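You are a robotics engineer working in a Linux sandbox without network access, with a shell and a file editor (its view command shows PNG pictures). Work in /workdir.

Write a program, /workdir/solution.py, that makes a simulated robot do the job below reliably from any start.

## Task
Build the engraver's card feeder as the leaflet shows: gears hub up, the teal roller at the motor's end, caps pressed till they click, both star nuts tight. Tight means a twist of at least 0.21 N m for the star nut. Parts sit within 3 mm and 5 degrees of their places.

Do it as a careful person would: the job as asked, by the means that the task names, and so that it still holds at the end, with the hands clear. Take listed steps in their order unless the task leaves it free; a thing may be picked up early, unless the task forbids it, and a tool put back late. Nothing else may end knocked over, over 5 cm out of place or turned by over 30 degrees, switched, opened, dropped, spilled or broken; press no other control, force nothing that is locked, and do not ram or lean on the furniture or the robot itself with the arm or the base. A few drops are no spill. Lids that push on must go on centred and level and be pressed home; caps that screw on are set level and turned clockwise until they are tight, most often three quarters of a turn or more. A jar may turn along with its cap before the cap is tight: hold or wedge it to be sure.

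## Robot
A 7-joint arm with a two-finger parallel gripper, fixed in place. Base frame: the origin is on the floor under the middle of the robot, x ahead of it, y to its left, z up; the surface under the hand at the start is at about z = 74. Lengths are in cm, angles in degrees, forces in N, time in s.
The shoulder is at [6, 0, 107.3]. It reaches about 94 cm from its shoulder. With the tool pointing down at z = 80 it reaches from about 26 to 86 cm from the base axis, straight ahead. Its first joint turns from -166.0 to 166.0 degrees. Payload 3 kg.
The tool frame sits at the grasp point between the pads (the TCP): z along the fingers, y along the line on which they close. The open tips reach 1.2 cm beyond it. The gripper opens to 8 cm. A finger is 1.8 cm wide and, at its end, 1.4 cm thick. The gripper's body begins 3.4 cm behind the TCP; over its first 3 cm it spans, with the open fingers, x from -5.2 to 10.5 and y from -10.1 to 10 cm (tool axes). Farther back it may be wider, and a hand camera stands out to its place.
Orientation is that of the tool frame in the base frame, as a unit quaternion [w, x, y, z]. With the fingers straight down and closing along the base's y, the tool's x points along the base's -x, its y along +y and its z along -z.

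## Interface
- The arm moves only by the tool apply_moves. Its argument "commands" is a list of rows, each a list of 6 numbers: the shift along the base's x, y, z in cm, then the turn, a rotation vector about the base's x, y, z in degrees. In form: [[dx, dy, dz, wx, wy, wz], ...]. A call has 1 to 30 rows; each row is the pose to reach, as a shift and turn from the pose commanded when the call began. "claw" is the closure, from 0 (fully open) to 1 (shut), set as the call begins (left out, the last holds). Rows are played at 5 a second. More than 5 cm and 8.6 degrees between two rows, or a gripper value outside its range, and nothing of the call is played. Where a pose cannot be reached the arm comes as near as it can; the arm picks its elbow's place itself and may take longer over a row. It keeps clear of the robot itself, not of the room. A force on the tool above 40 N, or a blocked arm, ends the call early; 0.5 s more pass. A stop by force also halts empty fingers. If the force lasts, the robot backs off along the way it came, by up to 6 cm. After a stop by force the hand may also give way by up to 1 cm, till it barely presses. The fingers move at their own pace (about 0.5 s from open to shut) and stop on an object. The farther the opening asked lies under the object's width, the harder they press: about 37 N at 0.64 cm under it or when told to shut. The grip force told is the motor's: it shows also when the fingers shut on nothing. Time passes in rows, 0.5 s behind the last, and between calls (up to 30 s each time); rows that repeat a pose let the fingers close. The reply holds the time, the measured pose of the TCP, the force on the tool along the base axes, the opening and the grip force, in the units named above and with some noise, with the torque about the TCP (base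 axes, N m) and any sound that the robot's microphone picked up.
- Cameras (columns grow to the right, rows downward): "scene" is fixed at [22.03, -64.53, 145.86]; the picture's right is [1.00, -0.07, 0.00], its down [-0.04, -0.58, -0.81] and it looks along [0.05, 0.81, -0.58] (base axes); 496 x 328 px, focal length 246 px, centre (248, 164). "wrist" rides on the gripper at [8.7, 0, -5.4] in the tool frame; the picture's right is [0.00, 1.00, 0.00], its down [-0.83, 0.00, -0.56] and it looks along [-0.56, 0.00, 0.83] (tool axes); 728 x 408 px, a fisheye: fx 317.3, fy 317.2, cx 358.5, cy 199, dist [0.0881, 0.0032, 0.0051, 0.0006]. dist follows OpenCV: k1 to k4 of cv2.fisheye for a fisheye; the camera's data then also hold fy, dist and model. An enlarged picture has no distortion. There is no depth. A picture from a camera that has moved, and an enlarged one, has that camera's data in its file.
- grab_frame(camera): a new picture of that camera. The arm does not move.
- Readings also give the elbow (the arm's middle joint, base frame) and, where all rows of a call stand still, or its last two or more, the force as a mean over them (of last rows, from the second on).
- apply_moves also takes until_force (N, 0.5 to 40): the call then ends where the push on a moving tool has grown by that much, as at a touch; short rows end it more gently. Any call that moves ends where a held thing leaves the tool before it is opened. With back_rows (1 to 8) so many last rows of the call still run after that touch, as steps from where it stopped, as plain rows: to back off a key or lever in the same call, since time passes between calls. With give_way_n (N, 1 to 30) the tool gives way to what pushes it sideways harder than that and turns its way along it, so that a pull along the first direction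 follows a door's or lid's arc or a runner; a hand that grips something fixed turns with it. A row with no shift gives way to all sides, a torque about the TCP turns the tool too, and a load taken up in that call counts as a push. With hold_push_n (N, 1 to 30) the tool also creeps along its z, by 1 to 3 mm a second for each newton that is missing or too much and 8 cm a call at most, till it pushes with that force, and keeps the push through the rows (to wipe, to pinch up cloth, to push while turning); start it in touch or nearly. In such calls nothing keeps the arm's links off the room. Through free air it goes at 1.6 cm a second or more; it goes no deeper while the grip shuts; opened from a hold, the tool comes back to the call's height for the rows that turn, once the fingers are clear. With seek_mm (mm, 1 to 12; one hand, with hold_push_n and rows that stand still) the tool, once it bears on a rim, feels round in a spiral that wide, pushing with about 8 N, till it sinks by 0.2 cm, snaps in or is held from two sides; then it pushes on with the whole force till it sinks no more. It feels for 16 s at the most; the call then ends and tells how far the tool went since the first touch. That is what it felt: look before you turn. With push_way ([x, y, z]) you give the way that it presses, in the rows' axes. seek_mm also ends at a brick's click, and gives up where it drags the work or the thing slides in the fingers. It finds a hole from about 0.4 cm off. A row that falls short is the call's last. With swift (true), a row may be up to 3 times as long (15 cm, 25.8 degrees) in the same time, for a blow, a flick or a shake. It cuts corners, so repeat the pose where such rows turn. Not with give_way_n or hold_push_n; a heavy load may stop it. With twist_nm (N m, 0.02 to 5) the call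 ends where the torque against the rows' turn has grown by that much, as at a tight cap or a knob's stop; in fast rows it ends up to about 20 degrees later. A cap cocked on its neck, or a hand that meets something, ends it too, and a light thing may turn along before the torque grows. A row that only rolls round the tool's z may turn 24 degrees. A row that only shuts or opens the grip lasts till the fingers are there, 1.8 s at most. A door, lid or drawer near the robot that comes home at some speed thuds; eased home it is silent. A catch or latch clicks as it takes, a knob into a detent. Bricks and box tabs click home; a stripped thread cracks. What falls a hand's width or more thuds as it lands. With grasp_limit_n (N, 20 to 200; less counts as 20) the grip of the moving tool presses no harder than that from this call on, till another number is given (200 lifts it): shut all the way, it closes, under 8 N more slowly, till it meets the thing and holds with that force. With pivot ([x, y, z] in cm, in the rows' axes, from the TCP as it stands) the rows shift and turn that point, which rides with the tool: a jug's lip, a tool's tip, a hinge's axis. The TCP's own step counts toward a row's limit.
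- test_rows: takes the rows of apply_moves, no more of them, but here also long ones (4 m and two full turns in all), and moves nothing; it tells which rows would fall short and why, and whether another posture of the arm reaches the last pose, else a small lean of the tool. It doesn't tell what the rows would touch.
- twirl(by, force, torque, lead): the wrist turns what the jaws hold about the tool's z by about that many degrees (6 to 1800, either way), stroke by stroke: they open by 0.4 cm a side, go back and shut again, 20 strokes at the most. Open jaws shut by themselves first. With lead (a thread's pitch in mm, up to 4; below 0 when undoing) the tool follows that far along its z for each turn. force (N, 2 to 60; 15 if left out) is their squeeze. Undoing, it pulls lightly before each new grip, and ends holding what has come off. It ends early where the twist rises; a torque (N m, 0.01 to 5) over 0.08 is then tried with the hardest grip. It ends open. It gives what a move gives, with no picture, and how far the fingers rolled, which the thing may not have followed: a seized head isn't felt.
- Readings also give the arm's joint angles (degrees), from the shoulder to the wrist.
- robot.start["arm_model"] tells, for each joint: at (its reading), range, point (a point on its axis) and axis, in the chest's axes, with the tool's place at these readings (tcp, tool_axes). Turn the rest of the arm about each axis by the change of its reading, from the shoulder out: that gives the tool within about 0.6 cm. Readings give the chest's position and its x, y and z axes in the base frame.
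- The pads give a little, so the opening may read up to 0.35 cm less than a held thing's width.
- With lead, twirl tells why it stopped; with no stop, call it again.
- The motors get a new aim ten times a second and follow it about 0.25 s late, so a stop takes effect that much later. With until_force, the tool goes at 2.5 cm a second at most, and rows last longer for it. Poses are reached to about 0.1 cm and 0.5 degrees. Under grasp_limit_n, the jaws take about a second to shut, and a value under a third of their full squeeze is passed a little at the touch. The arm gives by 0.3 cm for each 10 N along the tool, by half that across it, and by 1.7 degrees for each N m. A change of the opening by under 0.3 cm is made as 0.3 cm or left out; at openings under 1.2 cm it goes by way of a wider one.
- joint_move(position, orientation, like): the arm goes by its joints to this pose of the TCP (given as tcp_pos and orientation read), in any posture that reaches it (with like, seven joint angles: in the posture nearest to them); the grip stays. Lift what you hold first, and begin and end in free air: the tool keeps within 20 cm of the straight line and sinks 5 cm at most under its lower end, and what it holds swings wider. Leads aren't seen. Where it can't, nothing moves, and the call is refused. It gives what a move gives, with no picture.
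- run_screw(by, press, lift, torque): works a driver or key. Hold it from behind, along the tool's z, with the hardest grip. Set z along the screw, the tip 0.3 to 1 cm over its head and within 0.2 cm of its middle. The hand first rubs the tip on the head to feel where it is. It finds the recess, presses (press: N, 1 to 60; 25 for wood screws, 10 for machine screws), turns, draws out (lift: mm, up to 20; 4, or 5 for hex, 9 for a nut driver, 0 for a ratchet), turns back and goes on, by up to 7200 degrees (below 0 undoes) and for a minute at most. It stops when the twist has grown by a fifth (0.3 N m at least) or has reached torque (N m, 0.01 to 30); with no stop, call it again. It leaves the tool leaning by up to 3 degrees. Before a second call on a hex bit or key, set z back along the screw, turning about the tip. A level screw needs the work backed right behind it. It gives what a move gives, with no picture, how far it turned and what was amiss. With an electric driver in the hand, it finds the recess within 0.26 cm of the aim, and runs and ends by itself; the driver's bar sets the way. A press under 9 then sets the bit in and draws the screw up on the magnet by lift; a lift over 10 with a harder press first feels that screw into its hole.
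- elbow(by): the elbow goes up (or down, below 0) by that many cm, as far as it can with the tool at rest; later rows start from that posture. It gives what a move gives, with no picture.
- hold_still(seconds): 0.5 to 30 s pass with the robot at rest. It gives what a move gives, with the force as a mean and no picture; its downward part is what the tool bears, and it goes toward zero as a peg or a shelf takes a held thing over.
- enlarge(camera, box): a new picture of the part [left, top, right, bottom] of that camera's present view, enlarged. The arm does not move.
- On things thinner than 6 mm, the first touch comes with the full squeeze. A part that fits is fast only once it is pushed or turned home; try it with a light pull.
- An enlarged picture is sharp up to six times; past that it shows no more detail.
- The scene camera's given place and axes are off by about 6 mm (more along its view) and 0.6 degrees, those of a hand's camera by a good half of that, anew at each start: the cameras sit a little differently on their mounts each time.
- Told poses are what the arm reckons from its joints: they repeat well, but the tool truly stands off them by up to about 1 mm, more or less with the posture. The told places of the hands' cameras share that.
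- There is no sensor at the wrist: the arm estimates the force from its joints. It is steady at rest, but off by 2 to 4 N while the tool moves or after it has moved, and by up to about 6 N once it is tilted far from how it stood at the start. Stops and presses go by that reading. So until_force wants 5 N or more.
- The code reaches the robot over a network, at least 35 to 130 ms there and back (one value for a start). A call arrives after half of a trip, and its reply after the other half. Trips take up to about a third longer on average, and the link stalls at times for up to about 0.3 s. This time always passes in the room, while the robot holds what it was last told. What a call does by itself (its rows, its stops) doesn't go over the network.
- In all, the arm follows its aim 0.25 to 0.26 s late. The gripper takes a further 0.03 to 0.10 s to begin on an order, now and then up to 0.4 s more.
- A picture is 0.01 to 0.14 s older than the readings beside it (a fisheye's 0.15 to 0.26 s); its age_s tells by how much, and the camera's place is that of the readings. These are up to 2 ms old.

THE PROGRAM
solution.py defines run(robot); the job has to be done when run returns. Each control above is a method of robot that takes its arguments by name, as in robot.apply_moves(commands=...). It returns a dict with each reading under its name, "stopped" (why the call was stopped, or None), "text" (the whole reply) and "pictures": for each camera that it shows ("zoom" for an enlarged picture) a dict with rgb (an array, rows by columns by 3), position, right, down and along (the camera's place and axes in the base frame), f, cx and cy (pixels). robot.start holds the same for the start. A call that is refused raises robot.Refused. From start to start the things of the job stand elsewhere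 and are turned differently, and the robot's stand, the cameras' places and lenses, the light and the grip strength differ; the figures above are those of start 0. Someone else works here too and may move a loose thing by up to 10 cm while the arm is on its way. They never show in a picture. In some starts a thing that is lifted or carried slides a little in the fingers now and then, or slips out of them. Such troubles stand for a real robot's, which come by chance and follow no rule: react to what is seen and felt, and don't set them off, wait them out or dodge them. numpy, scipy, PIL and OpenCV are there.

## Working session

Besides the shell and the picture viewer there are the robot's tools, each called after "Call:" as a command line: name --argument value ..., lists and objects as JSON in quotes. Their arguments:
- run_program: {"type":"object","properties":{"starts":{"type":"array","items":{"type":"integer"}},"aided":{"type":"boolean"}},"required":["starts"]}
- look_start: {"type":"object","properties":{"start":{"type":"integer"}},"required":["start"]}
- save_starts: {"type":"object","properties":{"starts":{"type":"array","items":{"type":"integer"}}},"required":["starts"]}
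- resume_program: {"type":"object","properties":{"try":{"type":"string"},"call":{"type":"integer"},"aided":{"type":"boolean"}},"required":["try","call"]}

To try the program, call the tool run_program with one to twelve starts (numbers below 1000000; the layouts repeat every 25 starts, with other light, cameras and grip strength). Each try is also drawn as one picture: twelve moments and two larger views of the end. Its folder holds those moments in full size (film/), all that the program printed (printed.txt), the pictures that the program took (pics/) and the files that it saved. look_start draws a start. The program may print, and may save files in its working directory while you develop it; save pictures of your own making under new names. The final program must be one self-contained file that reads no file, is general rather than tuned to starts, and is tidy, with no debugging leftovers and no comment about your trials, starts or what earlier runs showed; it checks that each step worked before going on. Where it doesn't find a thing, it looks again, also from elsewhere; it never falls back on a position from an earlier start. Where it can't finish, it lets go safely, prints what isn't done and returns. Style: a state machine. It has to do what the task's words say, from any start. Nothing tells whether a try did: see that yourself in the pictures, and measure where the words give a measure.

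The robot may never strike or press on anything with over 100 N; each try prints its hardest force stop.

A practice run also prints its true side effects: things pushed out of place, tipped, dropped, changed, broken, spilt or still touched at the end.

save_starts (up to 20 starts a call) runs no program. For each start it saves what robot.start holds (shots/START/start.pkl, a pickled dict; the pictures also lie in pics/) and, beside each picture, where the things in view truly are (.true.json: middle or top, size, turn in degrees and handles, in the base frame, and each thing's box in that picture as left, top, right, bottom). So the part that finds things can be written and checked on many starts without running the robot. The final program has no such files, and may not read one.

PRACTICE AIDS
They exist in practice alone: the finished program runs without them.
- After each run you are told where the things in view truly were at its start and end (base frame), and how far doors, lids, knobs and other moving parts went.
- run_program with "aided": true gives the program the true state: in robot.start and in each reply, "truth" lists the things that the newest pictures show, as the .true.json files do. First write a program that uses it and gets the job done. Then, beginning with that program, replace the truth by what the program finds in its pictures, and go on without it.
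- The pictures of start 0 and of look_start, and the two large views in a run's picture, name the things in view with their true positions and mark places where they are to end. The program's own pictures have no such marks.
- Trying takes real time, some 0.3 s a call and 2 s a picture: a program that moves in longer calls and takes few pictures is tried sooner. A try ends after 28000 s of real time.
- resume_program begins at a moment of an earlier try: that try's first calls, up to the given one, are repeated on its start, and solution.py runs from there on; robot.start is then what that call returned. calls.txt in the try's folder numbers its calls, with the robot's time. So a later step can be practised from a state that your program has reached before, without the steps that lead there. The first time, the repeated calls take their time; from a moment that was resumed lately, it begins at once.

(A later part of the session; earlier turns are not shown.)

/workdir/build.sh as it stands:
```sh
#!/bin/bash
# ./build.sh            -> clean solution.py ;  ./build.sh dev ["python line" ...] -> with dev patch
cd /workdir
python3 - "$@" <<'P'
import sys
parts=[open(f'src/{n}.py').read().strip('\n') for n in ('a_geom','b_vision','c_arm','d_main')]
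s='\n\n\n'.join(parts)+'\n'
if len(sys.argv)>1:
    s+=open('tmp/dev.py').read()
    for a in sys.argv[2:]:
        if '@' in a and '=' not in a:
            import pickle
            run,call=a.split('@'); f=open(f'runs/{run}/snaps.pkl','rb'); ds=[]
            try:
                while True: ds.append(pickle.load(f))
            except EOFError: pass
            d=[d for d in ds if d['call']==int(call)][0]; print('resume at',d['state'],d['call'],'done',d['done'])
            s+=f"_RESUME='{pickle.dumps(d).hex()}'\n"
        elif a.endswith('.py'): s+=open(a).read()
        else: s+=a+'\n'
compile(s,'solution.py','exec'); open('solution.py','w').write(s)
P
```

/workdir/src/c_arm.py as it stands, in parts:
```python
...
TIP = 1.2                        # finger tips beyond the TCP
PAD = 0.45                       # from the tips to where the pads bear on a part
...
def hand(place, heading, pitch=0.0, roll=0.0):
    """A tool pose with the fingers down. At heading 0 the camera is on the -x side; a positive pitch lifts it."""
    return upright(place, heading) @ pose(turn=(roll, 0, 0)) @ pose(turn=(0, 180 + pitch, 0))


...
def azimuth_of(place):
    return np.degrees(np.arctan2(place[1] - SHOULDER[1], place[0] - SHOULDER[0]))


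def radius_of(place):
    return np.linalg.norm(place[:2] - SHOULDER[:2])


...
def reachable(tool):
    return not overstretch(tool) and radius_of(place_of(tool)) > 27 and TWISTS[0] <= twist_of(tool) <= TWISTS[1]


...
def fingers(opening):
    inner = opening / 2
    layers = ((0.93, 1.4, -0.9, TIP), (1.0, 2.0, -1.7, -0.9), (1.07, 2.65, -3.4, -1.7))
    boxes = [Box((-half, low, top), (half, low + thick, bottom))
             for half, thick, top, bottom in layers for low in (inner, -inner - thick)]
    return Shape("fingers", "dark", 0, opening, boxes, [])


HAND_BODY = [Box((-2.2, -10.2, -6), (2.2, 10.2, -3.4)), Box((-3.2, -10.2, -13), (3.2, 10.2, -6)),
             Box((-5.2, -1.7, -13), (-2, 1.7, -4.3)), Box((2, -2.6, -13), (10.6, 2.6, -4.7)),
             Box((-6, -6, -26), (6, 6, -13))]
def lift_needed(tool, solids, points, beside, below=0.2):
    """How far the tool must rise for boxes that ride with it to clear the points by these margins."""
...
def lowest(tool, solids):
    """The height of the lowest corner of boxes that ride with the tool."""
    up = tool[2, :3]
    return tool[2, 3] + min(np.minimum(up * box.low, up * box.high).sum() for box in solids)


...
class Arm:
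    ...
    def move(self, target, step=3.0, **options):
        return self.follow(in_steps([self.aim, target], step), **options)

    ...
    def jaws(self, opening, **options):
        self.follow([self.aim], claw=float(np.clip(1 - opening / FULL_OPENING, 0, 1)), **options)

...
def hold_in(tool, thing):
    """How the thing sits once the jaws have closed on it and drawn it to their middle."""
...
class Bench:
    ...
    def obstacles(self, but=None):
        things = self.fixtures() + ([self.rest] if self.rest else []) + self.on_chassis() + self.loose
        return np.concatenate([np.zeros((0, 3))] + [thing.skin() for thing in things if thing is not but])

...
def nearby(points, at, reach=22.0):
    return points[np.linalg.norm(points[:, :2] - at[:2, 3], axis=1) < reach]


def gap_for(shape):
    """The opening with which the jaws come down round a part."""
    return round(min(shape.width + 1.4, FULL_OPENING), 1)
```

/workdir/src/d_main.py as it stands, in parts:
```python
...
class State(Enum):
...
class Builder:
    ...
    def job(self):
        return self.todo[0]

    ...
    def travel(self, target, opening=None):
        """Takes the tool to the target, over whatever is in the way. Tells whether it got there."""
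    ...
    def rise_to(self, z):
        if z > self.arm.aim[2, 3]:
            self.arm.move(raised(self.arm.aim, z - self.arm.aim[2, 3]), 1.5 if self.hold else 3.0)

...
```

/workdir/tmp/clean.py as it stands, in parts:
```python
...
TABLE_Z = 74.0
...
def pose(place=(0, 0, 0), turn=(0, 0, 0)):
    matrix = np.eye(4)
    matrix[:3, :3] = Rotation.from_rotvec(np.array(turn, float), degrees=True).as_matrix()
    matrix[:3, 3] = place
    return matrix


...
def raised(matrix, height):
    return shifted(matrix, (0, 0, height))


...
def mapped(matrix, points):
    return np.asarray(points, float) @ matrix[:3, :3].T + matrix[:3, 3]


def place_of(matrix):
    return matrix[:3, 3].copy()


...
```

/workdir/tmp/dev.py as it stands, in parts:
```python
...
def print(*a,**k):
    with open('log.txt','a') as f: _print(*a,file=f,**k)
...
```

```bash
cd /workdir && cat tmp/dev.py tmp/x5.py tmp/sum.sh tmp/sub.py tmp/off.py
```

```text
# ================= dev
import pickle as _pk, time as _time
_print=print
def print(*a,**k):
    with open('log.txt','a') as f: _print(*a,file=f,**k)
_N=[0]; _G=[0]; _LAST=[None]; _B=[None]; _VERB=True
def _f(p): return f"[{p[0,3]:.2f} {p[1,3]:.2f} {p[2,3]:.2f}] yaw {yaw_of(p):.1f} lean {lean_of(p):.1f}"
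_look=Arm.look
def look(self,points,screens=()):
    v=_look(self,points,screens); _N[0]+=1; v.n=_N[0]; return v
Arm.look=look
def _overlay(view,things,name):
    im=view.rgb[:,:,::-1].copy()
    for t in things:
        pts,tan=view.edges(t.shape,t.pose)
        if len(pts)==0: continue
        px,nm=view.normals(t.pose,pts,tan); off,w=view.find_edges(px,nm,3)
        for p,o,ww in zip(px,off,w): cv2.circle(im,(int(p[0]*16),int(p[1]*16)),20,(0,255,0) if ww>.5 and abs(o)<1.2 else (255,0,255),-1,cv2.LINE_AA,4)
    cv2.putText(im,f"{view.n} {name} "+" ".join(f"{t.score:.2f}" for t in things),(5,22),0,.7,(0,255,255),2)
    cv2.imwrite(f"ov_{view.n:03d}_{name}.jpg",im,[1,85])
_depth=[0]
def _wrap(fn,name):
    def w(*a,**k):
        _depth[0]+=1
        try: r=fn(*a,**k)
        finally: _depth[0]-=1
        if _depth[0]==0:
            view=a[0][0] if isinstance(a[0],list) else a[0]
            ts=r if isinstance(r,list) else [r] if r else []
            if (not isinstance(a[0],list) or len(a[0])==1) and (ts or name!='plate'): _overlay(view,ts,name)
            if name=='small' and len(ts)>4 and not any(t.tipped() for t in ts): pass
            elif name=='small': print(f"   v{view.n} small",", ".join(f"{t.shape.name[:7]} {t.score:.2f}"+(f" TIPPED {lean_of(t.pose):.0f}" if t.tipped() else "") for t in ts))
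            else:
                for t in ts:
                    b=_B[0]; rel=''
                    if name=='held': rel=' local '+str(np.round(place_of(inverse(b.arm.tool)@t.pose),3))+' exp '+str(np.round(place_of(inverse(b.arm.tool)@a[2]),3))
                    elif name in('fit','pin'): rel=' moved '+str(np.round(place_of(inverse(a[2])@t.pose),3))+str(np.round(turn_of(inverse(a[2])@t.pose),2))
                    print(f"   v{view.n} {name} {t.shape.name} {t.score:.2f} {_f(t.pose)}{rel}")
        return r
    return w
View.fit=_wrap(View.fit,'fit'); fit_flat=_wrap(fit_flat,'flat'); fit_held=_wrap(fit_held,'held'); find_small_parts=_wrap(find_small_parts,'small'); find_plate=_wrap(find_plate,'plate'); fit_on_pin=_wrap(fit_on_pin,'pin'); fit_leaflet=_wrap(fit_leaflet,'leaflet')
class _Spy:
    def __init__(s,r): s.r=r; s.start=r.start; s.Refused=r.Refused; s.n=0
    def __getattr__(s,name):
        def call(**k):
            r=getattr(s.r,name)(**k); s.n+=1; _G[0]=max(_G[0],r.get('grip_force',0))
            if name not in('enlarge','hold_still','grab_frame','test_rows'):
                known=('t','tcp_pos','orientation','contact_force','wrist_torque','width','grip_force','joint angles','elbow','chest position','chest axes','pictures','text','truth','stopped','arm_model')
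                ex={a:b for a,b in r.items() if a not in known and 'joints allow' not in a and not a.startswith('stopped') and a not in('mean force','stops so far')}
                o={a:(round(b,2) if isinstance(b,float) else b) for a,b in k.items() if a!='commands'}
                if _VERB or ex or r['stopped']:
                    q=r['joint angles']
                    print(f"  c{s.n} t{r['t']:.0f} {name[:5]} {len(k.get('commands',[]))} {o} -> {r['tcp_pos']} F{r['contact_force']} w{r['width']} g{r['grip_force']} q3 {q[2]:.0f} q7 {q[6]:.0f}",(r['stopped'] or '')[:70],ex or '')
            return r
        return call
def _snap(b,state,n):
    sh=lambda t:None if t is None else (t.shape.name,t.pose,t.score)
    d=dict(state=state.name,call=n,mount=b.arm.mount,err=b.arm.mount_error,lens={k:v for k,v in b.arm.lens.items() if k!='rgb'},chassis=sh(b.bench.chassis),leaflet=sh(b.bench.leaflet),rest=sh(b.bench.rest),loose=[sh(t) for t in b.bench.loose],done=len(b.bench.fitted),n=_N[0],
           table=b.bench.table,outline=b.bench.outline,bare=b.bench.bare,part=sh(b.part),hold=b.hold and b.hold.local,target=b.target,last=b.last_place,aim=b.arm.aim,sounds=list(b.arm.sounds),ybt=b.yaw_before_twist)
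    with open('snaps.pkl','ab') as f: _pk.dump(d,f)
_HOOK=lambda b:None; _EACH=lambda b,state:state; _RESUME=None; _STOP=99
def run(robot):
    spy=_Spy(robot); state=State.SURVEY; t0=_time.time()
    if _RESUME:
        d=_pk.loads(bytes.fromhex(_RESUME)); S={s.name:s for s in (*SMALL_PARTS,*PLATES,CHASSIS,REST,LEAFLET)}
        un=lambda t:None if t is None else Thing(S[t[0]],t[1],t[2])
        spy.start=dict(robot.start,pictures={'wrist':dict(d['lens'],rgb=np.zeros((408,728,3)))}); spy.n=d['call']; _N[0]=d['n']
    b=Builder(spy); _B[0]=b
    if _RESUME:
        b.arm.mount=d['mount']; b.arm.mount_error=d['err']; b.bench.chassis=un(d['chassis']); b.bench.leaflet=un(d['leaflet']); b.bench.rest=un(d['rest']); b.bench.loose=[un(t) for t in d['loose']]
        b.bench.fitted=b.todo[:d['done']]; b.todo=b.todo[d['done']:]; state=State[d['state']]
        b.bench.table=d['table']; b.bench.outline=d.get('outline',np.float32([[-99,-99],[99,-99],[99,99],[-99,99]])); b.bench.bare=d['bare']; b.part=un(d['part']); b.target=d['target']; b.last_place=d['last']; b.arm.aim=d['aim']; b.arm.sounds=d['sounds']; b.yaw_before_twist=d['ybt']
        b.hold=None if d['hold'] is None else Hold(b.job.shape,d['hold'])
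        b.part=next((t for t in b.bench.loose if b.part and np.allclose(t.pose,b.part.pose)),b.part)
        state=_HOOK(b) or state
    trail=[]
    while state is not State.FINISH:
        state=_EACH(b,state)
        if state is State.FINISH: break
        _snap(b,state,spy.n)
        if state is State.CHOOSE and len(b.bench.fitted)>=_STOP: break
        print(f"{state.name} {b.job if b.todo and state is State.CHOOSE else ''} c{spy.n}")
        prev=state; done=len(b.bench.fitted); trail.append(state.name[:3] if state.name not in('SEARCH','SET_DOWN') else f"{state.name}@{spy.n}")
        try: state=b.step(state)
        except Exception:
            import traceback; print(traceback.format_exc()); print('## CRASH',' '.join(trail)); return
        if len(b.bench.fitted)>done:
            t=' '.join(trail); trail=[]
            for nominal in ('SUR CAL ','CHO LOC GRA CAR ALI THR REL CHE PRE CHE','CHO LOC GRA CAR ALI THR REL CHE','CHO LOC GRA CAR ALI THR SCR CHE TIG CHE TIG CHE'):
                if t.startswith(nominal) and (nominal[0]=='S' or t==nominal and ('PRE' not in t or b.bench.fitted[-1].shape is CAP)): t=t[len(nominal):]
            if t: print('##',done+1,b.bench.fitted[-1].shape.name,f'c{spy.n}:',t)
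        if prev is State.CALIBRATE and state is State.CHOOSE:
            print('mount',np.round(place_of(b.arm.mount_error),3),np.round(turn_of(b.arm.mount_error),3),'chassis',_f(b.bench.chassis.pose),'leaflet',b.bench.leaflet and (_f(b.bench.leaflet.pose),b.bench.leaflet.score),'bare',len(b.bench.bare))
            print('loose',len(b.bench.loose),[(t.shape.name,np.round(place_of(t.pose),1).tolist()) for t in b.bench.loose])
            have,want=Counter(t.shape.name for t in b.bench.loose),Counter(j.shape.name for j in b.todo)
            if have!=want or b.bench.leaflet.score<.9 or _STOP==0: print('## survey missing',dict(want-have),'extra',dict(have-want),'leaflet',round(b.bench.leaflet.score,2),'low',[(t.shape.name,round(t.score,2)) for t in b.bench.loose if t.score<.85])
    if _STOP==99: b.finish()
    print('## END done',len(b.bench.fitted),'calls',spy.n,'real',round(_time.time()-t0),'grip',_G[0],' '.join(trail))

def _EACH(b,state):
    if state is not State.CHOOSE: return state
    arm,bench=b.arm,b.bench; out=[]
    def keep(name,v):
        tr=arm.robot.r.hold_still(seconds=0.5).get('truth')
        out.append((name,dict(v.picture,rgb=cv2.imencode('.png',v.rgb)[1]),arm.tool,tr))
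    jobs=leaflet_jobs()
    for k,shape in enumerate((DRIVE_GEAR,DRIVE_GEAR,IDLER_GEAR,IDLER_GEAR,DRIVE_ROLLER,SLEEVE,SLEEVE,TEAL_ROLLER,RED_ROLLER,CAP,CAP,STAR_NUT)):
        b.todo=[next(j for j in jobs if j.shape is shape)]
        sol=fingers(gap_for(shape)).solids+HAND_BODY; pick=None
        for pitch in (-28,-14,0):
            for t in [t for t in bench.loose if t.shape is shape and t.score>0]:
                for tw in (90,60,120,30,-70,0,-40,150,180):
                    g=hand(mapped(t.pose,(0,0,shape.grip_z+PAD)),azimuth_of(place_of(t.pose))+tw,pitch)@pose((0.6*np.sin(np.radians(pitch)),0,PAD-TIP))
                    g=raised(g,max(0,TABLE_Z+.2-lowest(g,sol[:2])))
                    if pick is None and radius_of(place_of(g))>38 and reachable(g) and not lift_needed(g,sol,nearby(bench.obstacles(t),g),.8): pick=t,g
        if pick is None: continue
        t,g=pick; b.travel(raised(g,8),8.0); v=arm.look(t.middle()+ring(5,0)[0]); f=fit_standing(v,shape,t.middle())
        if f.score<.5: continue
        g=shifted(g,(place_of(f.pose)-place_of(t.pose))*(1,1,0))
        b.travel(raised(g,3),gap_for(shape)); arm.move(g,.8,until_force=12); arm.jaws(0)
        b.hold=hold_in(arm.tool,f); bench.loose.remove(t); b.rise_to(arm.aim[2,3]+3)
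        pts=bench.obstacles(); tool=None
        for spot in sorted(bench.bare,key=lambda s:np.linalg.norm(s-place_of(bench.chassis.pose))):
            for tw in (90,-70):
                c=hand((spot[0],spot[1],TABLE_Z+6.2),azimuth_of(spot)+tw,88 if k%2 else 72)
                if tool is None and np.linalg.norm(pts[:,:2]-spot[:2],axis=1).min()>5 and not lift_needed(c,sol,nearby(pts,c,35),1.0): tool=c
        if tool is None: tool=arm.aim
        b.travel(tool); arm.jaws(8.0); mid=np.r_[arm.tool[:2,3],TABLE_Z]; b.hold=None; b.rise_to(92)
        bench.loose.append(Thing(shape,upright(mid),0))
        b.travel(arm.aimed(mid,34,azimuth_of(mid),10),8.0); keep(('wide',shape.name,mid),arm.look(mid+ring(22,0)[0]))
        tr=[np.array(o['centre']) for o in (out[-1][3]['things'] if isinstance(out[-1][3],dict) else out[-1][3]) if o['name'].split()[-1]==shape.name.split()[-1]]
        if tr: mid=min(tr,key=lambda c:np.linalg.norm(c-mid))
        if mid[2]<70 or radius_of(mid)<38 or radius_of(mid)>75: continue
        bench.loose[-1].pose=upright((mid[0],mid[1],TABLE_Z))
        for tw,p in ((0,0),(90,-28)):
            b.travel(hand(mid+(0,0,8.7),azimuth_of(mid)+tw,p),8.0) if not lift_needed(hand(mid+(0,0,8.7),azimuth_of(mid)+tw,p),HAND_BODY,pts,1.0) else 0
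            keep(('close',shape.name,mid),arm.look(mid+ring(6,0)[0]))
    b.sweep(0)
    for v in b.views: out.append((('sweep',None,None),dict(v.picture,rgb=cv2.imencode('.png',v.rgb)[1]),v.screens[0].pose,None))
    _pk.dump(out,open('tipped.pkl','wb')); _snap(b,state,0)
    return State.FINISH
#!/bin/bash
for d in $(ls -dv /workdir/runs/$1_start*); do echo "== $(basename $d)"; grep -h '^##' $d/log.txt | sed -E 's/(CHO SEARCH@[0-9]+ ){3,}/CHO SEARCH... /g' | cut -c4-260; done
def sub(f,a,b):
    f='/workdir/src/'+{'G':'a_geom','V':'b_vision','A':'c_arm','M':'d_main'}[f]+'.py'
    s=open(f).read(); assert s.count(a)==1,(f,a,s.count(a)); open(f,'w').write(s.replace(a,b))
import sys,json,glob,pickle,time; sys.path.insert(0,'/workdir'); sys.path.insert(0,'/workdir/tmp')
open('/workdir/tmp/clean.py','w').write('\n\n\n'.join(open(f).read().strip('\n') for f in sorted(glob.glob('/workdir/src/?_*.py')))+'\n')
from clean import *
import clean as S
from mont import mont
def pics(run):
    out=[]
    for f in sorted(glob.glob(f'/workdir/runs/{run}/pics/*zoom*.png')):
        out.append(f)
    return out
def pic(run,n):
    f=pics(run)[n-1]; d=json.load(open(f[:-4]+'.json')); d['rgb']=cv2.imread(f)[:,:,::-1].copy(); return d
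def snap(run,i=0):
    return pickle.load(open(sorted(glob.glob(f'/workdir/runs/{run}/snap_*.pkl'))[i],'rb'))
def snaps(run):
    f=open(f'/workdir/runs/{run}/snaps.pkl','rb'); ds=[]
    try:
        while True: ds.append(pickle.load(f))
    except EOFError: return ds
SH={s.name:s for s in (*SMALL_PARTS,*PLATES,CHASSIS,REST,LEAFLET)}
def un(t): return None if t is None else Thing(SH[t[0]],t[1],t[2])
def bench_of(d):
    b=Bench(); b.chassis=un(d['chassis']); b.leaflet=un(d['leaflet']); b.rest=un(d['rest']); b.loose=[un(t) for t in d['loose']]; b.fitted=leaflet_jobs()[:d['done']]; b.bare=d['bare']; return b
def surv(name):
    P=pickle.load(open(f'/workdir/surv/{name}.pkl','rb'))
    return [View(dict(p,rgb=cv2.imdecode(p['rgb'],1))) for p in P]
def truth(s):
    out=[]
    for f in glob.glob(f'/workdir/shots/{s if s<65 else s%25}/pics/*.true.json'):
        for t in json.load(open(f))['things']:
            if not any(o['name']==t['name'] and np.allclose(o['centre'],t['centre'],atol=.3) for o in out): out.append(t)
    return out
NM={'drive gear':DRIVE_GEAR,'pinch roller':RED_ROLLER,'bearing bar':BAR,'shaft cap':CAP,'drive roller':DRIVE_ROLLER,'idler gear':IDLER_GEAR,'feeder chassis':CHASSIS,'spacer sleeve':SLEEVE,'cleaning roller':TEAL_ROLLER,'feeder deck':DECK,'star nut':STAR_NUT}
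def true_things(s):
    out=[]
    for k in range(s%25,65,25):
        for t in truth(k):
            if t['name'] in NM:
                th=Thing(NM[t['name']],upright((*t['centre'][:2],t['foot_top_z'][0]),t['yaw']))
                if not any(apart(o.pose,th.pose)<.5 for o in out): out.append(th)
    return out
def start_view(s):
    p=pickle.load(open(f'/workdir/shots/{s}/start.pkl','rb'))['pictures']['wrist']
    K=np.array([[p['f'],0,p['cx']],[0,p['fy'],p['cy']],[0,0,1.]]); N=np.array([[340,0,320],[0,340,205],[0,0,1.]])
    im=cv2.fisheye.undistortImage(np.ascontiguousarray(p['rgb']),K,np.array(p['dist']),Knew=N,new_size=(640,300))
    return View(dict(p,rgb=im,f=340.,cx=320.,cy=205.))
```

```bash
cd /workdir && cat > tmp/x6.py <<'E'

_TIPPED=set(); _PLAN=[None]
def _EACH(b,state):
    arm,bench=b.arm,b.bench
    if state is not State.GRASP: return state
    if _PLAN[0] is None:
        k=int(abs(bench.chassis.pose[0,3])*.5+abs(bench.chassis.pose[1,3])*.5)%2
        _PLAN[0]=({0:88,3:72,6:88,9:72,11:88,14:72,18:88},{1:72,4:88,7:72,10:88,12:72,15:88,19:72})[k]
    n=len(bench.fitted)
    if n not in _PLAN[0] or n in _TIPPED: return state
    _TIPPED.add(n); shape=b.job.shape; t=b.part
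    sol=fingers(gap_for(shape)).solids+HAND_BODY; g=None
    for pitch in (-28,-14,0):
        for tw in (90,60,120,30,-70,0,-40,150,180):
            c=hand(mapped(t.pose,(0,0,shape.grip_z+PAD)),azimuth_of(place_of(t.pose))+tw,pitch)@pose((0.6*np.sin(np.radians(pitch)),0,PAD-TIP))
            c=raised(c,max(0,TABLE_Z+.2-lowest(c,sol[:2])))
            if g is None and radius_of(place_of(c))>38 and reachable(c) and not lift_needed(c,sol,nearby(bench.obstacles(t),c),.8): g=c
    if g is None: return state
    b.travel(raised(g,3),gap_for(shape)); arm.move(g,.8,until_force=12); arm.jaws(0)
    b.hold=hold_in(arm.tool,t); bench.loose.remove(t); b.rise_to(arm.aim[2,3]+3)
    pts=bench.obstacles(); tool=None
    for spot in sorted(bench.bare,key=lambda s:np.linalg.norm(s-place_of(t.pose))):
        for tw in (90,-70):
            c=hand((spot[0],spot[1],TABLE_Z+6.2),azimuth_of(spot)+tw,_PLAN[0][n])
            if tool is None and np.linalg.norm(pts[:,:2]-spot[:2],axis=1).min()>7 and cv2.pointPolygonTest(bench.outline,(float(spot[0]),float(spot[1])),True)>12 and not lift_needed(c,sol,nearby(pts,c,35),1.0): tool=c
    if tool is None: return State.CARRY
    b.travel(tool); arm.jaws(8.0); b.hold=None; b.last_place=place_of(arm.tool); b.rise_to(90)
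    print('## tipped',n+1,shape.name,'at',np.round(b.last_place,1),f'c{arm.robot.n}')
    return State.SEARCH
E
./build.sh dev tmp/x6.py; grep -h -B1 "left the tool" runs/027_*/log.txt runs/023_*/log.txt | cut -c1-150
```

```text
CARRY  c126
  c127 t198 apply 19 {} -> [36.06, 46.22, 78.79] F[2.4, -1.5, -1.0] w0.0 g16.7 q3 -10 q7 -17 stopped in row 13: the held thing left the tool; the comm
--
CARRY  c187
  c188 t279 apply 15 {} -> [76.03, 14.09, 78.94] F[1.6, 2.5, -0.1] w0.0 g21.0 q3 -18 q7 -50 stopped in row 1: the held thing left the tool; the comman
--
CARRY  c199
  c200 t298 apply 15 {} -> [59.41, 23.3, 83.08] F[0.5, 1.8, -0.6] w0.0 g21.0 q3 -17 q7 -50 stopped in row 11: the held thing left the tool; the comman
--
  c427 t581 apply 1 {'claw': 1.0} -> [12.18, 75.68, 76.31] F[0.7, -1.5, -0.8] w2.15 g23.8 q3 28 q7 -44  
  c428 t582 apply 2 {} -> [12.13, 75.74, 79.28] F[-0.5, 0.5, -0.5] w0.0 g18.6 q3 29 q7 -44 stopped in row 2: the held thing left the tool; the command
--
CARRY  c275
  c276 t398 apply 12 {} -> [59.79, 37.35, 81.24] F[0.2, 0.0, 0.4] w0.0 g20.8 q3 -2 q7 -37 stopped in row 8: the held thing left the tool; the commande
--
CARRY  c167
  c168 t248 apply 13 {} -> [50.03, 26.82, 79.08] F[0.4, -0.1, 0.6] w0.0 g16.3 q3 7 q7 -54 stopped in row 7: the held thing left the tool; the commande
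--
  c189 t273 apply 1 {'claw': 1.0} -> [49.29, 30.26, 76.0] F[0.3, -1.6, 3.3] w2.81 g22.7 q3 -8 q7 -54  
  c190 t274 apply 2 {} -> [49.28, 30.26, 79.01] F[0.2, -0.3, 0.9] w0.0 g17.8 q3 -10 q7 -53 stopped in row 2: the held thing left the tool; the command
--
CARRY  c39
  c40 t71 apply 22 {} -> [63.85, 9.37, 82.61] F[-0.7, -1.7, 0.0] w0.0 g24.1 q3 4 q7 -55 stopped in row 17: the held thing left the tool; the commanded
```

Call:
run_program --starts '[15,16,17,18]'

```text
start 15: the program ran to its end; ended at 1438 s after 811 calls; force stops 0; side effects: none; picture: runs/029_start15/film.png
truly, at the start (base frame, cm): feeder chassis middle [50.4, 38.5, 78.1], turned -150.0 degrees; feeder deck middle [36.4, 64.5, 75.7], turned -51.0 degrees; bearing bar middle [42.5, 69.4, 75.8], turned -51.0 degrees; drive gear middle [37.1, 47.8, 74.6], turned -132.0 degrees; drive roller middle [43.8, 13.3, 75.1], turned 132.0 degrees; cleaning roller middle [55.1, 25.3, 75.1], turned -86.0 degrees; drive gear middle [24.3, 51.2, 74.6], turned -176.0 degrees; drive roller middle [50.5, 6.8, 75.1], turned 166.0 degrees; pinch roller middle [63.1, 0.3, 75.1], turned -129.0 degrees; drive gear middle [21.9, 44.7, 74.6], turned -73.0 degrees; drive roller middle [70.7, -1.2, 75.1], turned -145.0 degrees; pinch roller middle [45.4, 22.1, 75.1], turned -98.0 degrees; idler gear middle [29.6, 47.8, 74.6], turned 15.0 degrees; idler gear middle [26.8, 63.8, 74.6], turned 37.0 degrees; spacer sleeve middle [61.7, 21.7, 75.2], turned -38.0 degrees; shaft cap middle [59.8, 25.8, 74.7], turned 49.0 degrees
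truly, at the end (base frame, cm): feeder chassis middle [50.4, 38.5, 78.1], turned -150.0 degrees; feeder deck middle [49.5, 40.2, 77.2], turned -150.0 degrees; bearing bar middle [42.5, 69.4, 75.8], turned -51.0 degrees; drive roller middle [50.1, 39.1, 78.6], turned -16.0 degrees; cleaning roller middle [55.1, 25.3, 75.1], turned -86.0 degrees; drive roller middle [55.0, 41.9, 78.6], turned -164.0 degrees; pinch roller middle [63.2, 1.1, 75.1], turned -129.0 degrees; drive roller middle [45.3, 36.3, 78.6], turned -105.0 degrees; pinch roller middle [45.4, 22.1, 75.1], turned -98.0 degrees; spacer sleeve middle [58.0, 43.6, 78.7], turned -11.0 degrees; spacer sleeve middle [48.3, 21.8, 74.7], turned -16.0 degrees; shaft cap middle [59.8, 25.8, 74.7], turned 49.0 degrees; shaft cap middle [66.1, 20.2, 74.7], turned -57.0 degrees; shaft cap middle [75.0, 23.0, 74.7], turned 138.0 degrees; star nut middle [65.4, 13.3, 74.8], turned -135.0 degrees; star nut middle [86.6, 14.6, 74.8], turned -62.0 degrees

start 16: the program ran to its end; ended at 1807 s after 1067 calls; force stops 0; side effects: none; picture: runs/029_start16/film.png
truly, at the start (base frame, cm): feeder chassis middle [47.5, 40.8, 78.1], turned -106.0 degrees; feeder deck middle [39.2, 67.6, 75.7], turned -58.0 degrees; bearing bar middle [45.8, 71.8, 75.8], turned -58.0 degrees; drive gear middle [39.6, 54.3, 74.6], turned -47.0 degrees; drive roller middle [46.4, 18.7, 75.1], turned -43.0 degrees; cleaning roller middle [65.8, 29.8, 75.1], turned -9.0 degrees; drive gear middle [34.9, 58.6, 74.6], turned -49.0 degrees; drive roller middle [48.9, 14.7, 75.1], turned -55.0 degrees; pinch roller middle [73.8, 18.0, 75.1], turned -173.0 degrees; drive gear middle [22.9, 56.5, 74.6], turned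 -127.0 degrees; drive roller middle [55.9, 6.8, 75.1], turned 109.0 degrees; pinch roller middle [57.3, 25.0, 75.1], turned -101.0 degrees; idler gear middle [29.9, 50.2, 74.6], turned -98.0 degrees; spacer sleeve middle [59.1, 14.0, 75.2], turned 30.0 degrees; idler gear middle [20.0, 66.1, 74.6], turned 155.0 degrees; spacer sleeve middle [55.2, 57.2, 75.2], turned -105.0 degrees
truly, at the end (base frame, cm): feeder chassis middle [47.5, 40.8, 78.1], turned -106.0 degrees; feeder deck middle [45.6, 41.3, 77.2], turned -106.0 degrees; bearing bar middle [45.8, 71.8, 75.8], turned -58.0 degrees; drive roller middle [48.4, 46.3, 78.6], turned 28.0 degrees; cleaning roller middle [45.9, 47.1, 78.6], turned 151.0 degrees; drive roller middle [46.8, 40.9, 78.6], turned 8.0 degrees; pinch roller middle [42.7, 36.3, 78.6], turned -65.0 degrees; drive roller middle [45.3, 35.6, 78.6], turned -178.0 degrees; pinch roller middle [44.3, 41.7, 78.6], turned -3.0 degrees; spacer sleeve middle [49.3, 49.6, 78.7], turned 67.0 degrees; spacer sleeve middle [44.3, 32.3, 78.7], turned -122.0 degrees; shaft cap middle [54.3, 37.9, 74.7], turned 153.0 degrees; shaft cap middle [45.9, 47.1, 80.5], turned 1.0 degrees; shaft cap middle [44.3, 41.7, 80.5], turned -170.0 degrees; star nut middle [65.3, 6.4, 74.8], turned -108.0 degrees; star nut middle [78.6, 9.3, 74.8], turned -177.0 degrees

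start 17: the program ran to its end; ended at 326 s after 244 calls; force stops 0; side effects: none; picture: runs/029_start17/film.png
truly, at the start (base frame, cm): feeder chassis middle [50.5, 24.7, 78.1], turned 128.0 degrees; feeder deck middle [40.5, 53.5, 75.7], turned -56.0 degrees; bearing bar middle [47.0, 57.9, 75.8], turned -56.0 degrees; drive gear middle [33.3, 23.2, 74.6], turned -131.0 degrees; drive roller middle [44.2, 11.5, 75.1], turned 22.0 degrees; cleaning roller middle [65.3, 2.5, 75.1], turned -79.0 degrees; drive gear middle [28.8, 30.5, 74.6], turned -29.0 degrees; drive roller middle [55.8, -1.1, 75.1], turned -28.0 degrees; pinch roller middle [77.0, 4.9, 75.1], turned -76.0 degrees; drive gear middle [31.0, 53.2, 74.6], turned 97.0 degrees; drive roller middle [63.3, -4.6, 75.1], turned 156.0 degrees; pinch roller middle [59.6, 3.2, 75.1], turned -13.0 degrees; idler gear middle [36.5, 35.1, 74.6], turned -178.0 degrees; spacer sleeve middle [83.2, 9.9, 75.2], turned 131.0 degrees; idler gear middle [24.3, 48.7, 74.6], turned 114.0 degrees; shaft cap middle [64.2, 14.7, 74.7], turned -71.0 degrees
truly, at the end (base frame, cm): feeder chassis middle [50.5, 24.7, 78.1], turned 128.0 degrees; feeder deck middle [40.5, 53.5, 75.7], turned -56.0 degrees; bearing bar middle [47.0, 57.9, 75.8], turned -56.0 degrees; drive gear middle [54.6, 20.7, 76.0], turned -134.0 degrees; drive roller middle [44.2, 11.5, 75.1], turned 22.0 degrees; cleaning roller middle [65.3, 2.5, 75.1], turned -79.0 degrees; drive gear middle [51.1, 25.1, 76.0], turned -44.0 degrees; drive roller middle [55.8, -1.1, 75.1], turned -28.0 degrees; pinch roller middle [77.0, 4.9, 75.1], turned -76.0 degrees; drive gear middle [47.6, 29.5, 76.0], turned 94.0 degrees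; drive roller middle [63.3, -4.6, 75.1], turned 156.0 degrees; pinch roller middle [59.6, 3.2, 75.1], turned -13.0 degrees; idler gear middle [52.8, 22.9, 76.0], turned -166.0 degrees; spacer sleeve middle [83.2, 9.9, 75.2], turned 131.0 degrees; idler gear middle [29.1, 40.9, 75.2], turned 80.0 degrees; shaft cap middle [64.2, 14.7, 74.7], turned -71.0 degrees

start 18: the program ran to its end; ended at 1482 s after 808 calls; force stops 0; side effects: none; picture: runs/029_start18/film.png
truly, at the start (base frame, cm): feeder chassis middle [30.9, 48.7, 78.1], turned -116.0 degrees; feeder deck middle [9.9, 68.6, 75.7], turned -32.0 degrees; bearing bar middle [14.1, 75.2, 75.8], turned -32.0 degrees; drive gear middle [25.5, 62.3, 74.6], turned -132.0 degrees; drive roller middle [23.6, 33.7, 75.1], turned -15.0 degrees; cleaning roller middle [60.7, 40.2, 75.1], turned -15.0 degrees; drive gear middle [11.1, 57.8, 74.6], turned 12.0 degrees; drive roller middle [46.3, 27.2, 75.1], turned 67.0 degrees; pinch roller middle [50.8, 31.8, 75.1], turned -88.0 degrees; drive gear middle [4.6, 53.4, 74.6], turned 47.0 degrees; drive roller middle [63.1, 22.6, 75.1], turned 153.0 degrees; pinch roller middle [44.9, 38.3, 75.1], turned 37.0 degrees; idler gear middle [15.3, 51.4, 74.6], turned 149.0 degrees; spacer sleeve middle [29.2, 31.3, 75.2], turned -108.0 degrees; idler gear middle [4.3, 59.8, 74.6], turned -144.0 degrees; spacer sleeve middle [37.5, 61.7, 75.2], turned 58.0 degrees
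truly, at the end (base frame, cm): feeder chassis middle [30.9, 48.7, 78.1], turned -116.0 degrees; feeder deck middle [29.2, 49.6, 77.2], turned -116.0 degrees; bearing bar middle [14.1, 75.2, 75.8], turned -32.0 degrees; drive roller middle [32.8, 54.0, 78.6], turned -1.0 degrees; cleaning roller middle [60.7, 40.2, 75.1], turned -15.0 degrees; drive roller middle [30.3, 49.0, 78.6], turned 110.0 degrees; pinch roller middle [50.8, 31.8, 75.1], turned -88.0 degrees; drive roller middle [27.9, 44.0, 78.6], turned -153.0 degrees; pinch roller middle [44.9, 38.3, 75.1], turned 37.0 degrees; spacer sleeve middle [26.4, 36.5, 74.7], turned -143.0 degrees; spacer sleeve middle [34.3, 57.1, 78.7], turned 64.0 degrees; star nut middle [60.8, 34.4, 74.8], turned -54.0 degrees; star nut middle [65.4, 38.3, 74.8], turned -23.0 degrees
```

```bash
cd /workdir; for d in runs/029_*; do echo == $d; grep -h '^##' $d/log.txt | sed -E 's/(CHO SEARCH@[0-9]+ ){3,}/CHO SEARCH... /g' | cut -c4-520; done
```

```text
== runs/029_start15
survey missing {} extra {} leaflet 0.81 low []
tipped 1 drive gear at [19.  59.  80.3] c51
1 drive gear c74: CHO LOC SEARCH@51 CHO LOC GRA CAR ALI THR REL CHE
tipped 4 idler gear at [31.  44.1 80.2] c124
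4 idler gear c149: CHO LOC SEARCH@124 CHO LOC GRA CAR ALI THR REL CHE
5 idler gear c180: CHO LOC GRA LOC LOC GRA CAR ALI THR REL CHE
tipped 7 drive roller at [ 64.  -10.   80.2] c211
7 drive roller c234: CHO LOC SEARCH@211 CHO LOC GRA CAR ALI THR REL CHE
tipped 10 spacer sleeve at [55.  17.  80.2] c285
10 spacer sleeve c308: CHO LOC SEARCH@285 CHO LOC GRA CAR ALI THR REL CHE
END done 10 calls 811 real 2294 grip 24.6 CHO SEARCH... CHO
== runs/029_start16
survey missing {} extra {} leaflet 0.88 low []
tipped 1 drive gear at [67.1 -3.9 80.2] c54
1 drive gear c77: CHO LOC SEARCH@54 CHO LOC GRA CAR ALI THR REL CHE
3 drive gear c165: CHO LOC GRA CAR SET_DOWN@105 SEARCH@109 CHO LOC GRA CAR SET_DOWN@120 SEARCH@124 CHO LOC GRA CAR SET_DOWN@137 SEARCH@141 CHO LOC GRA CAR ALI THR REL CHE
tipped 4 idler gear at [34.  53.  80.2] c175
4 idler gear c198: CHO LOC SEARCH@175 CHO LOC GRA CAR ALI THR REL CHE
tipped 7 drive roller at [34.  44.  80.2] c248
7 drive roller c271: CHO LOC SEARCH@248 CHO LOC GRA CAR ALI THR REL CHE
tipped 10 spacer sleeve at [34.  53.  80.3] c321
10 spacer sleeve c346: CHO LOC SEARCH@321 CHO LOC GRA CAR ALI THR REL CHE
11 spacer sleeve c382: CHO LOC GRA CAR SET_DOWN@353 SEARCH@358 CHO LOC GRA CAR ALI THR REL CHE
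tipped 12 teal roller at [67.  -4.  80.2] c393
12 teal roller c450: CHO LOC SEARCH@393 CHO LOC GRA CAR SET_DOWN@403 SEARCH@407 CHO LOC GRA CAR SET_DOWN@420 SEARCH@424 CHO LOC GRA CAR ALI THR REL CHE
tipped 15 cap at [61.  32.  80.2] c500
15 cap c533: CHO LOC SEARCH@500 CHO LOC GRA CAR ALI THR REL CHE PRE CHE
END done 16 calls 1067 real 2681 grip 33.0 CHO SEARCH... CHO
== runs/029_start17
survey missing {} extra {} leaflet 0.84 low []
tipped 2 drive gear at [31.  44.  80.3] c74
2 drive gear c99: CHO LOC SEARCH@74 CHO LOC GRA CAR ALI THR REL CHE
tipped 5 idler gear at [28.  47.  80.2] c149
END done 4 calls 244 real 504 grip 38.9 CHO LOC SEARCH@149 CHO LOC GRA CAR SET_DOWN@159 SET_DOWN@163 SET_DOWN@167 SET_DOWN@171 SET_DOWN@175 SET_DOWN@179 SET_DOWN@183 SET_DOWN@187 SET_DOWN@191 SET_DOWN@195 SET_DOWN@199 SET_DOWN@203 SET_DOWN@207 SET_DOWN@211 SET_DOWN@215 SET_DOWN@219 SET_DOWN@223 SET_DOWN@227 SET_DOWN@231 SET_DOWN@235 SET_DOWN@239
== runs/029_start18
survey missing {} extra {} leaflet 0.78 low []
1 drive gear c76: CHO LOC GRA LOC LOC GRA CAR ALI THR REL CHE
tipped 2 drive gear at [-5.  59.  80.2] c86
2 drive gear c111: CHO LOC SEARCH@86 CHO LOC GRA CAR ALI THR REL CHE
tipped 5 idler gear at [ 4.1 59.  80.2] c161
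5 idler gear c184: CHO LOC SEARCH@161 CHO LOC GRA CAR ALI THR REL CHE
6 deck c216: CHO LOC GRA CAR SEARCH@192 CHO LOC GRA CAR ALI THR REL CHE
7 drive roller c244: CHO LOC GRA CAR ALI THR REL CHE PRE CHE
tipped 8 drive roller at [49.  23.  80.2] c254
8 drive roller c279: CHO LOC SEARCH@254 CHO LOC GRA CAR ALI THR REL CHE
tipped 11 spacer sleeve at [40.  29.  80.2] c330
END done 10 calls 808 real 2533 grip 25.7 CHO LOC SEARCH@330 CHO SEARCH... CHO
```

```bash
cd /workdir; awk '/^## tipped 10/,/^## END/' runs/029_start15/log.txt | grep -v "apply" | cut -c1-200 | head -40; echo; awk '/^## tipped 11/,/^## END/' runs/029_start18/log.txt | grep -v "apply" | cut -c1-200 | head -24; echo;  awk '/^## tipped 5/,/^## END/' runs/029_start17/log.txt | cut -c1-220 | head -36
```

```text
## tipped 10 spacer sleeve at [55.  17.  80.2] c285
SEARCH  c285
   v63 small red rol 1.00, cap 1.00, cap 1.00, cap 1.00, red rol 0.99, teal ro 0.99, star nu 0.98, spacer  0.83 TIPPED 90
CHOOSE spacer sleeve at the motor's end c288
LOCATE  c288
   v64 small spacer  0.84
GRASP  c291
CARRY  c295
ALIGN  c296
   v65 fit chassis 0.91 [50.50 38.59 74.02] yaw -150.0 lean 0.0 moved [-0.03   0.051  0.018][ 0.03  0.03 -0.03]
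   v66 held spacer sleeve 0.97 [57.92 43.68 83.89] yaw 54.9 lean 0.2 local [-4.600e-02  2.000e-03  2.231e+00] exp [-0.047  0.     2.216]
THREAD  c299
RELEASE  c303
CHECK  c305
   v67 pin spacer sleeve 0.83 [58.00 43.66 77.46] yaw -150.0 lean 0.1 moved [-0.027  0.043 -0.025][ 0.03  0.08 -0.  ]
## 10 spacer sleeve c308: CHO LOC SEARCH@285 CHO LOC GRA CAR ALI THR REL CHE
CHOOSE spacer sleeve at the far end c308
SEARCH  c308
  c330 t502 joint 0 {'position': [8.71, 49.96, 118.04], 'orientation': [0.001, -0.689, 0.725, 0.001], 'like': [86.89512523580045, -14.1, 0.0, 115.1, 0.0, 79.0, -0.1870473075605048]} -> [8.69, 49.98, 1
   v68 small 
   v69 small 
   v70 small red rol 0.99, star nu 0.97, star nu 0.93
   v71 small red rol 0.99, star nu 0.98, star nu 0.94
   v72 small cap 1.00, cap 1.00, cap 1.00, teal ro 0.99, red rol 0.99, spacer  0.91 TIPPED 89, star nu 0.89, star nu 0.88
   v73 small teal ro 1.00, cap 1.00, cap 1.00, cap 1.00, red rol 0.97, star nu 0.92, spacer  0.91 TIPPED 88, star nu 0.89
   v74 small 
   v75 small 
   v76 small 
   v77 small 
   v78 small 
   v79 small 
   v68 plate bearing bar 0.95 [42.51 69.41 75.40] yaw 128.9 lean 0.1
CHOOSE spacer sleeve at the far end c334
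SEARCH  c334
  c347 t542 joint 0 {'position': [37.87, 20.8, 118.01], 'orientation': [-0.002, -0.283, 0.959, 0.001], 'like': [33.13053175001973, -40.9, 0.0, 133.0, 0.0, 87.9, 0.29772018617788376]} -> [37.91, 20.82,
   v80 small 
   v81 small 
   v82 small spacer  0.64 TIPPED 90
   v83 small 
   v84 small teal ro 1.00, cap 1.00, cap 1.00, cap 1.00, red rol 0.99, star nu 0.91, star nu 0.88, spacer  0.85 TIPPED 91

## tipped 11 spacer sleeve at [40.  29.  80.2] c330
SEARCH  c330
   v70 small cap 1.00, cap 1.00, star nu 0.99, red rol 0.99, teal ro 0.99, red rol 0.99, spacer  0.85 TIPPED 90
CHOOSE spacer sleeve at the far end c333
SEARCH  c333
   v71 small 
   v72 small 
   v73 small red rol 1.00, cap 1.00, cap 1.00, red rol 0.99, spacer  0.86 TIPPED 89
   v74 small cap 1.00, cap 1.00, red rol 0.99
   v75 small cap 1.00, cap 1.00, cap 1.00, red rol 0.99, red rol 0.99, teal ro 0.99, star nu 0.99, star nu 0.92, spacer  0.83 TIPPED 90
   v77 small 
   v78 small 
   v79 small 
   v80 small 
   v81 small 
   v82 small 
   v71 plate bearing bar 1.00 [14.15 75.05 75.32] yaw 147.8 lean 0.2
CHOOSE spacer sleeve at the far end c358
SEARCH  c358
   v83 small 
   v84 small 
   v85 small 
   v86 small 
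   v88 small star nu 0.99, red rol 0.99, star nu 0.98

## tipped 5 idler gear at [28.  47.  80.2] c149
SEARCH  c149
  c150 t234 apply 16 {'claw': 0.0} -> [25.32, 41.33, 98.32] F[-1.3, -1.0, 0.2] w8.0 g0.1 q3 -12 q7 1  
   v37 small idler g 0.98 TIPPED 180
   v37 plate deck 0.97 [40.52 53.43 75.32] yaw -56.5 lean 0.2
   v37 plate bearing bar 0.99 [47.00 57.71 75.36] yaw 123.5 lean 0.1
CHOOSE idler gear at the far end c152
LOCATE  c152
  c153 t242 apply 7 {'claw': 0.0} -> [28.59, 46.29, 83.71] F[-0.1, -2.0, 2.7] w8.0 g0.1 q3 11 q7 -114  
   v38 small idler g 0.84 TIPPED 180
GRASP  c155
  c156 t246 apply 2 {'claw': 0.54} -> [28.56, 46.22, 78.72] F[-0.1, -0.8, 0.7] w3.73 g0.1 q3 8 q7 -132  
  c157 t247 apply 4 {'until_force': 12} -> [28.48, 46.24, 75.7] F[0.0, -0.2, 1.3] w3.73 g0.1 q3 4 q7 -140  
  c158 t248 apply 1 {'claw': 1.0} -> [28.47, 46.23, 75.71] F[-0.2, -0.2, 1.4] w2.14 g38.4 q3 4 q7 -140  
  c159 t249 apply 2 {} -> [28.47, 46.27, 78.69] F[-0.3, -1.0, 0.0] w2.14 g38.1 q3 8 q7 -132  
CARRY  c159
SET_DOWN  c159
  c160 t253 apply 15 {} -> [27.79, 46.79, 78.63] F[-2.0, -1.5, 0.3] w2.14 g38.2 q3 -20 q7 -209  {'out of reach, approached as far as the arm can': 'row 11 (row 11: joint 6, 7 at its end (1 is at the shoulder); short by 0
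  c161 t254 apply 2 {} -> [27.79, 46.63, 80.55] F[-1.3, -1.3, -0.4] w2.14 g37.8 q3 -20 q7 -208  
  c162 t255 apply 5 {} -> [27.79, 46.62, 80.54] F[-1.2, -1.4, -0.4] w2.14 g38.1 q3 -20 q7 -208  {'out of reach, approached as far as the arm can': 'row 1 (row 1: joint 6, 7 at its end (1 is at the shoulder); short by 0.5
  c163 t256 apply 2 {} -> [27.8, 46.48, 81.63] F[-3.0, -2.1, -1.0] w2.14 g37.9 q3 -20 q7 -208  {'out of reach, approached as far as the arm can': 'row 2 (row 2: joint 6, 7 at its end (1 is at the shoulder); short by 1.0 
SET_DOWN  c163
  c164 t257 apply 5 {} -> [27.82, 46.36, 81.39] F[-2.7, -1.6, -0.1] w2.14 g38.0 q3 -21 q7 -208  {'out of reach, approached as far as the arm can': 'row 1 (row 1: joint 6, 7 at its end (1 is at the shoulder); short by 0.6
  c165 t258 apply 2 {} -> [27.76, 46.3, 82.31] F[-2.3, -1.9, -0.3] w2.14 g37.9 q3 -21 q7 -207  {'out of reach, approached as far as the arm can': 'row 2 (row 2: joint 6, 7 at its end (1 is at the shoulder); short by 1.1 
  c166 t260 apply 5 {} -> [27.78, 46.29, 82.17] F[-1.7, -2.4, 0.4] w2.14 g38.2 q3 -21 q7 -207  {'out of reach, approached as far as the arm can': 'row 1 (row 1: joint 6, 7 at its end (1 is at the shoulder); short by 0.7 
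  c167 t261 apply 2 {} -> [27.76, 46.13, 83.07] F[-1.1, -2.4, 0.1] w2.14 g38.5 q3 -23 q7 -209  {'out of reach, approached as far as the arm can': 'row 2 (row 2: joint 6, 7 at its end (1 is at the shoulder); short by 1.1 
SET_DOWN  c167
  c168 t261 apply 5 {} -> [27.74, 46.13, 82.85] F[-1.4, -2.0, 0.1] w2.14 g37.8 q3 -23 q7 -209  {'out of reach, approached as far as the arm can': 'row 1 (row 1: joint 6, 7 at its end (1 is at the shoulder); short by 0.7 
  c169 t262 apply 2 {} -> [27.75, 46.01, 83.82] F[-1.1, -0.8, -0.9] w2.14 g38.4 q3 -24 q7 -208  {'out of reach, approached as far as the arm can': 'row 2 (row 2: joint 6, 7 at its end (1 is at the shoulder); short by 1.1
  c170 t263 apply 5 {} -> [27.75, 45.98, 83.62] F[-2.6, -1.5, 0.5] w2.14 g37.9 q3 -24 q7 -208  {'out of reach, approached as far as the arm can': 'row 1 (row 1: joint 6, 7 at its end (1 is at the shoulder); short by 0.9 
  c171 t264 apply 2 {} -> [27.72, 45.8, 84.58] F[-1.9, -2.2, 0.4] w2.14 g37.7 q3 -24 q7 -208  {'out of reach, approached as far as the arm can': 'row 2 (row 2: joint 6, 7 at its end (1 is at the shoulder); short by 1.1 c
SET_DOWN  c171
  c172 t265 apply 6 {} -> [27.82, 45.75, 84.38] F[-2.6, -1.6, 1.0] w2.14 g38.1 q3 -24 q7 -208  {'out of reach, approached as far as the arm can': 'row 1 (row 1: joint 6, 7 at its end (1 is at the shoulder); short by 0.6 
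  c173 t266 apply 2 {} -> [27.78, 45.66, 85.26] F[-2.4, -1.4, -0.4] w2.14 g37.8 q3 -24 q7 -207  {'out of reach, approached as far as the arm can': 'row 2 (row 2: joint 6, 7 at its end (1 is at the shoulder); short by 1.1
  c174 t267 apply 6 {} -> [27.76, 45.6, 85.06] F[-2.7, -1.4, 0.9] w2.14 g38.1 q3 -27 q7 -208  {'out of reach, approached as far as the arm can': 'row 1 (row 1: joint 6, 7 at its end (1 is at the shoulder); short by 0.8 c
  c175 t268 apply 2 {} -> [27.8, 45.46, 85.94] F[-2.5, -2.0, 1.1] w2.14 g38.2 q3 -27 q7 -208  {'out of reach, approached as far as the arm can': 'row 2 (row 2: joint 6, 7 at its end (1 is at the shoulder); short by 1.1 c
```

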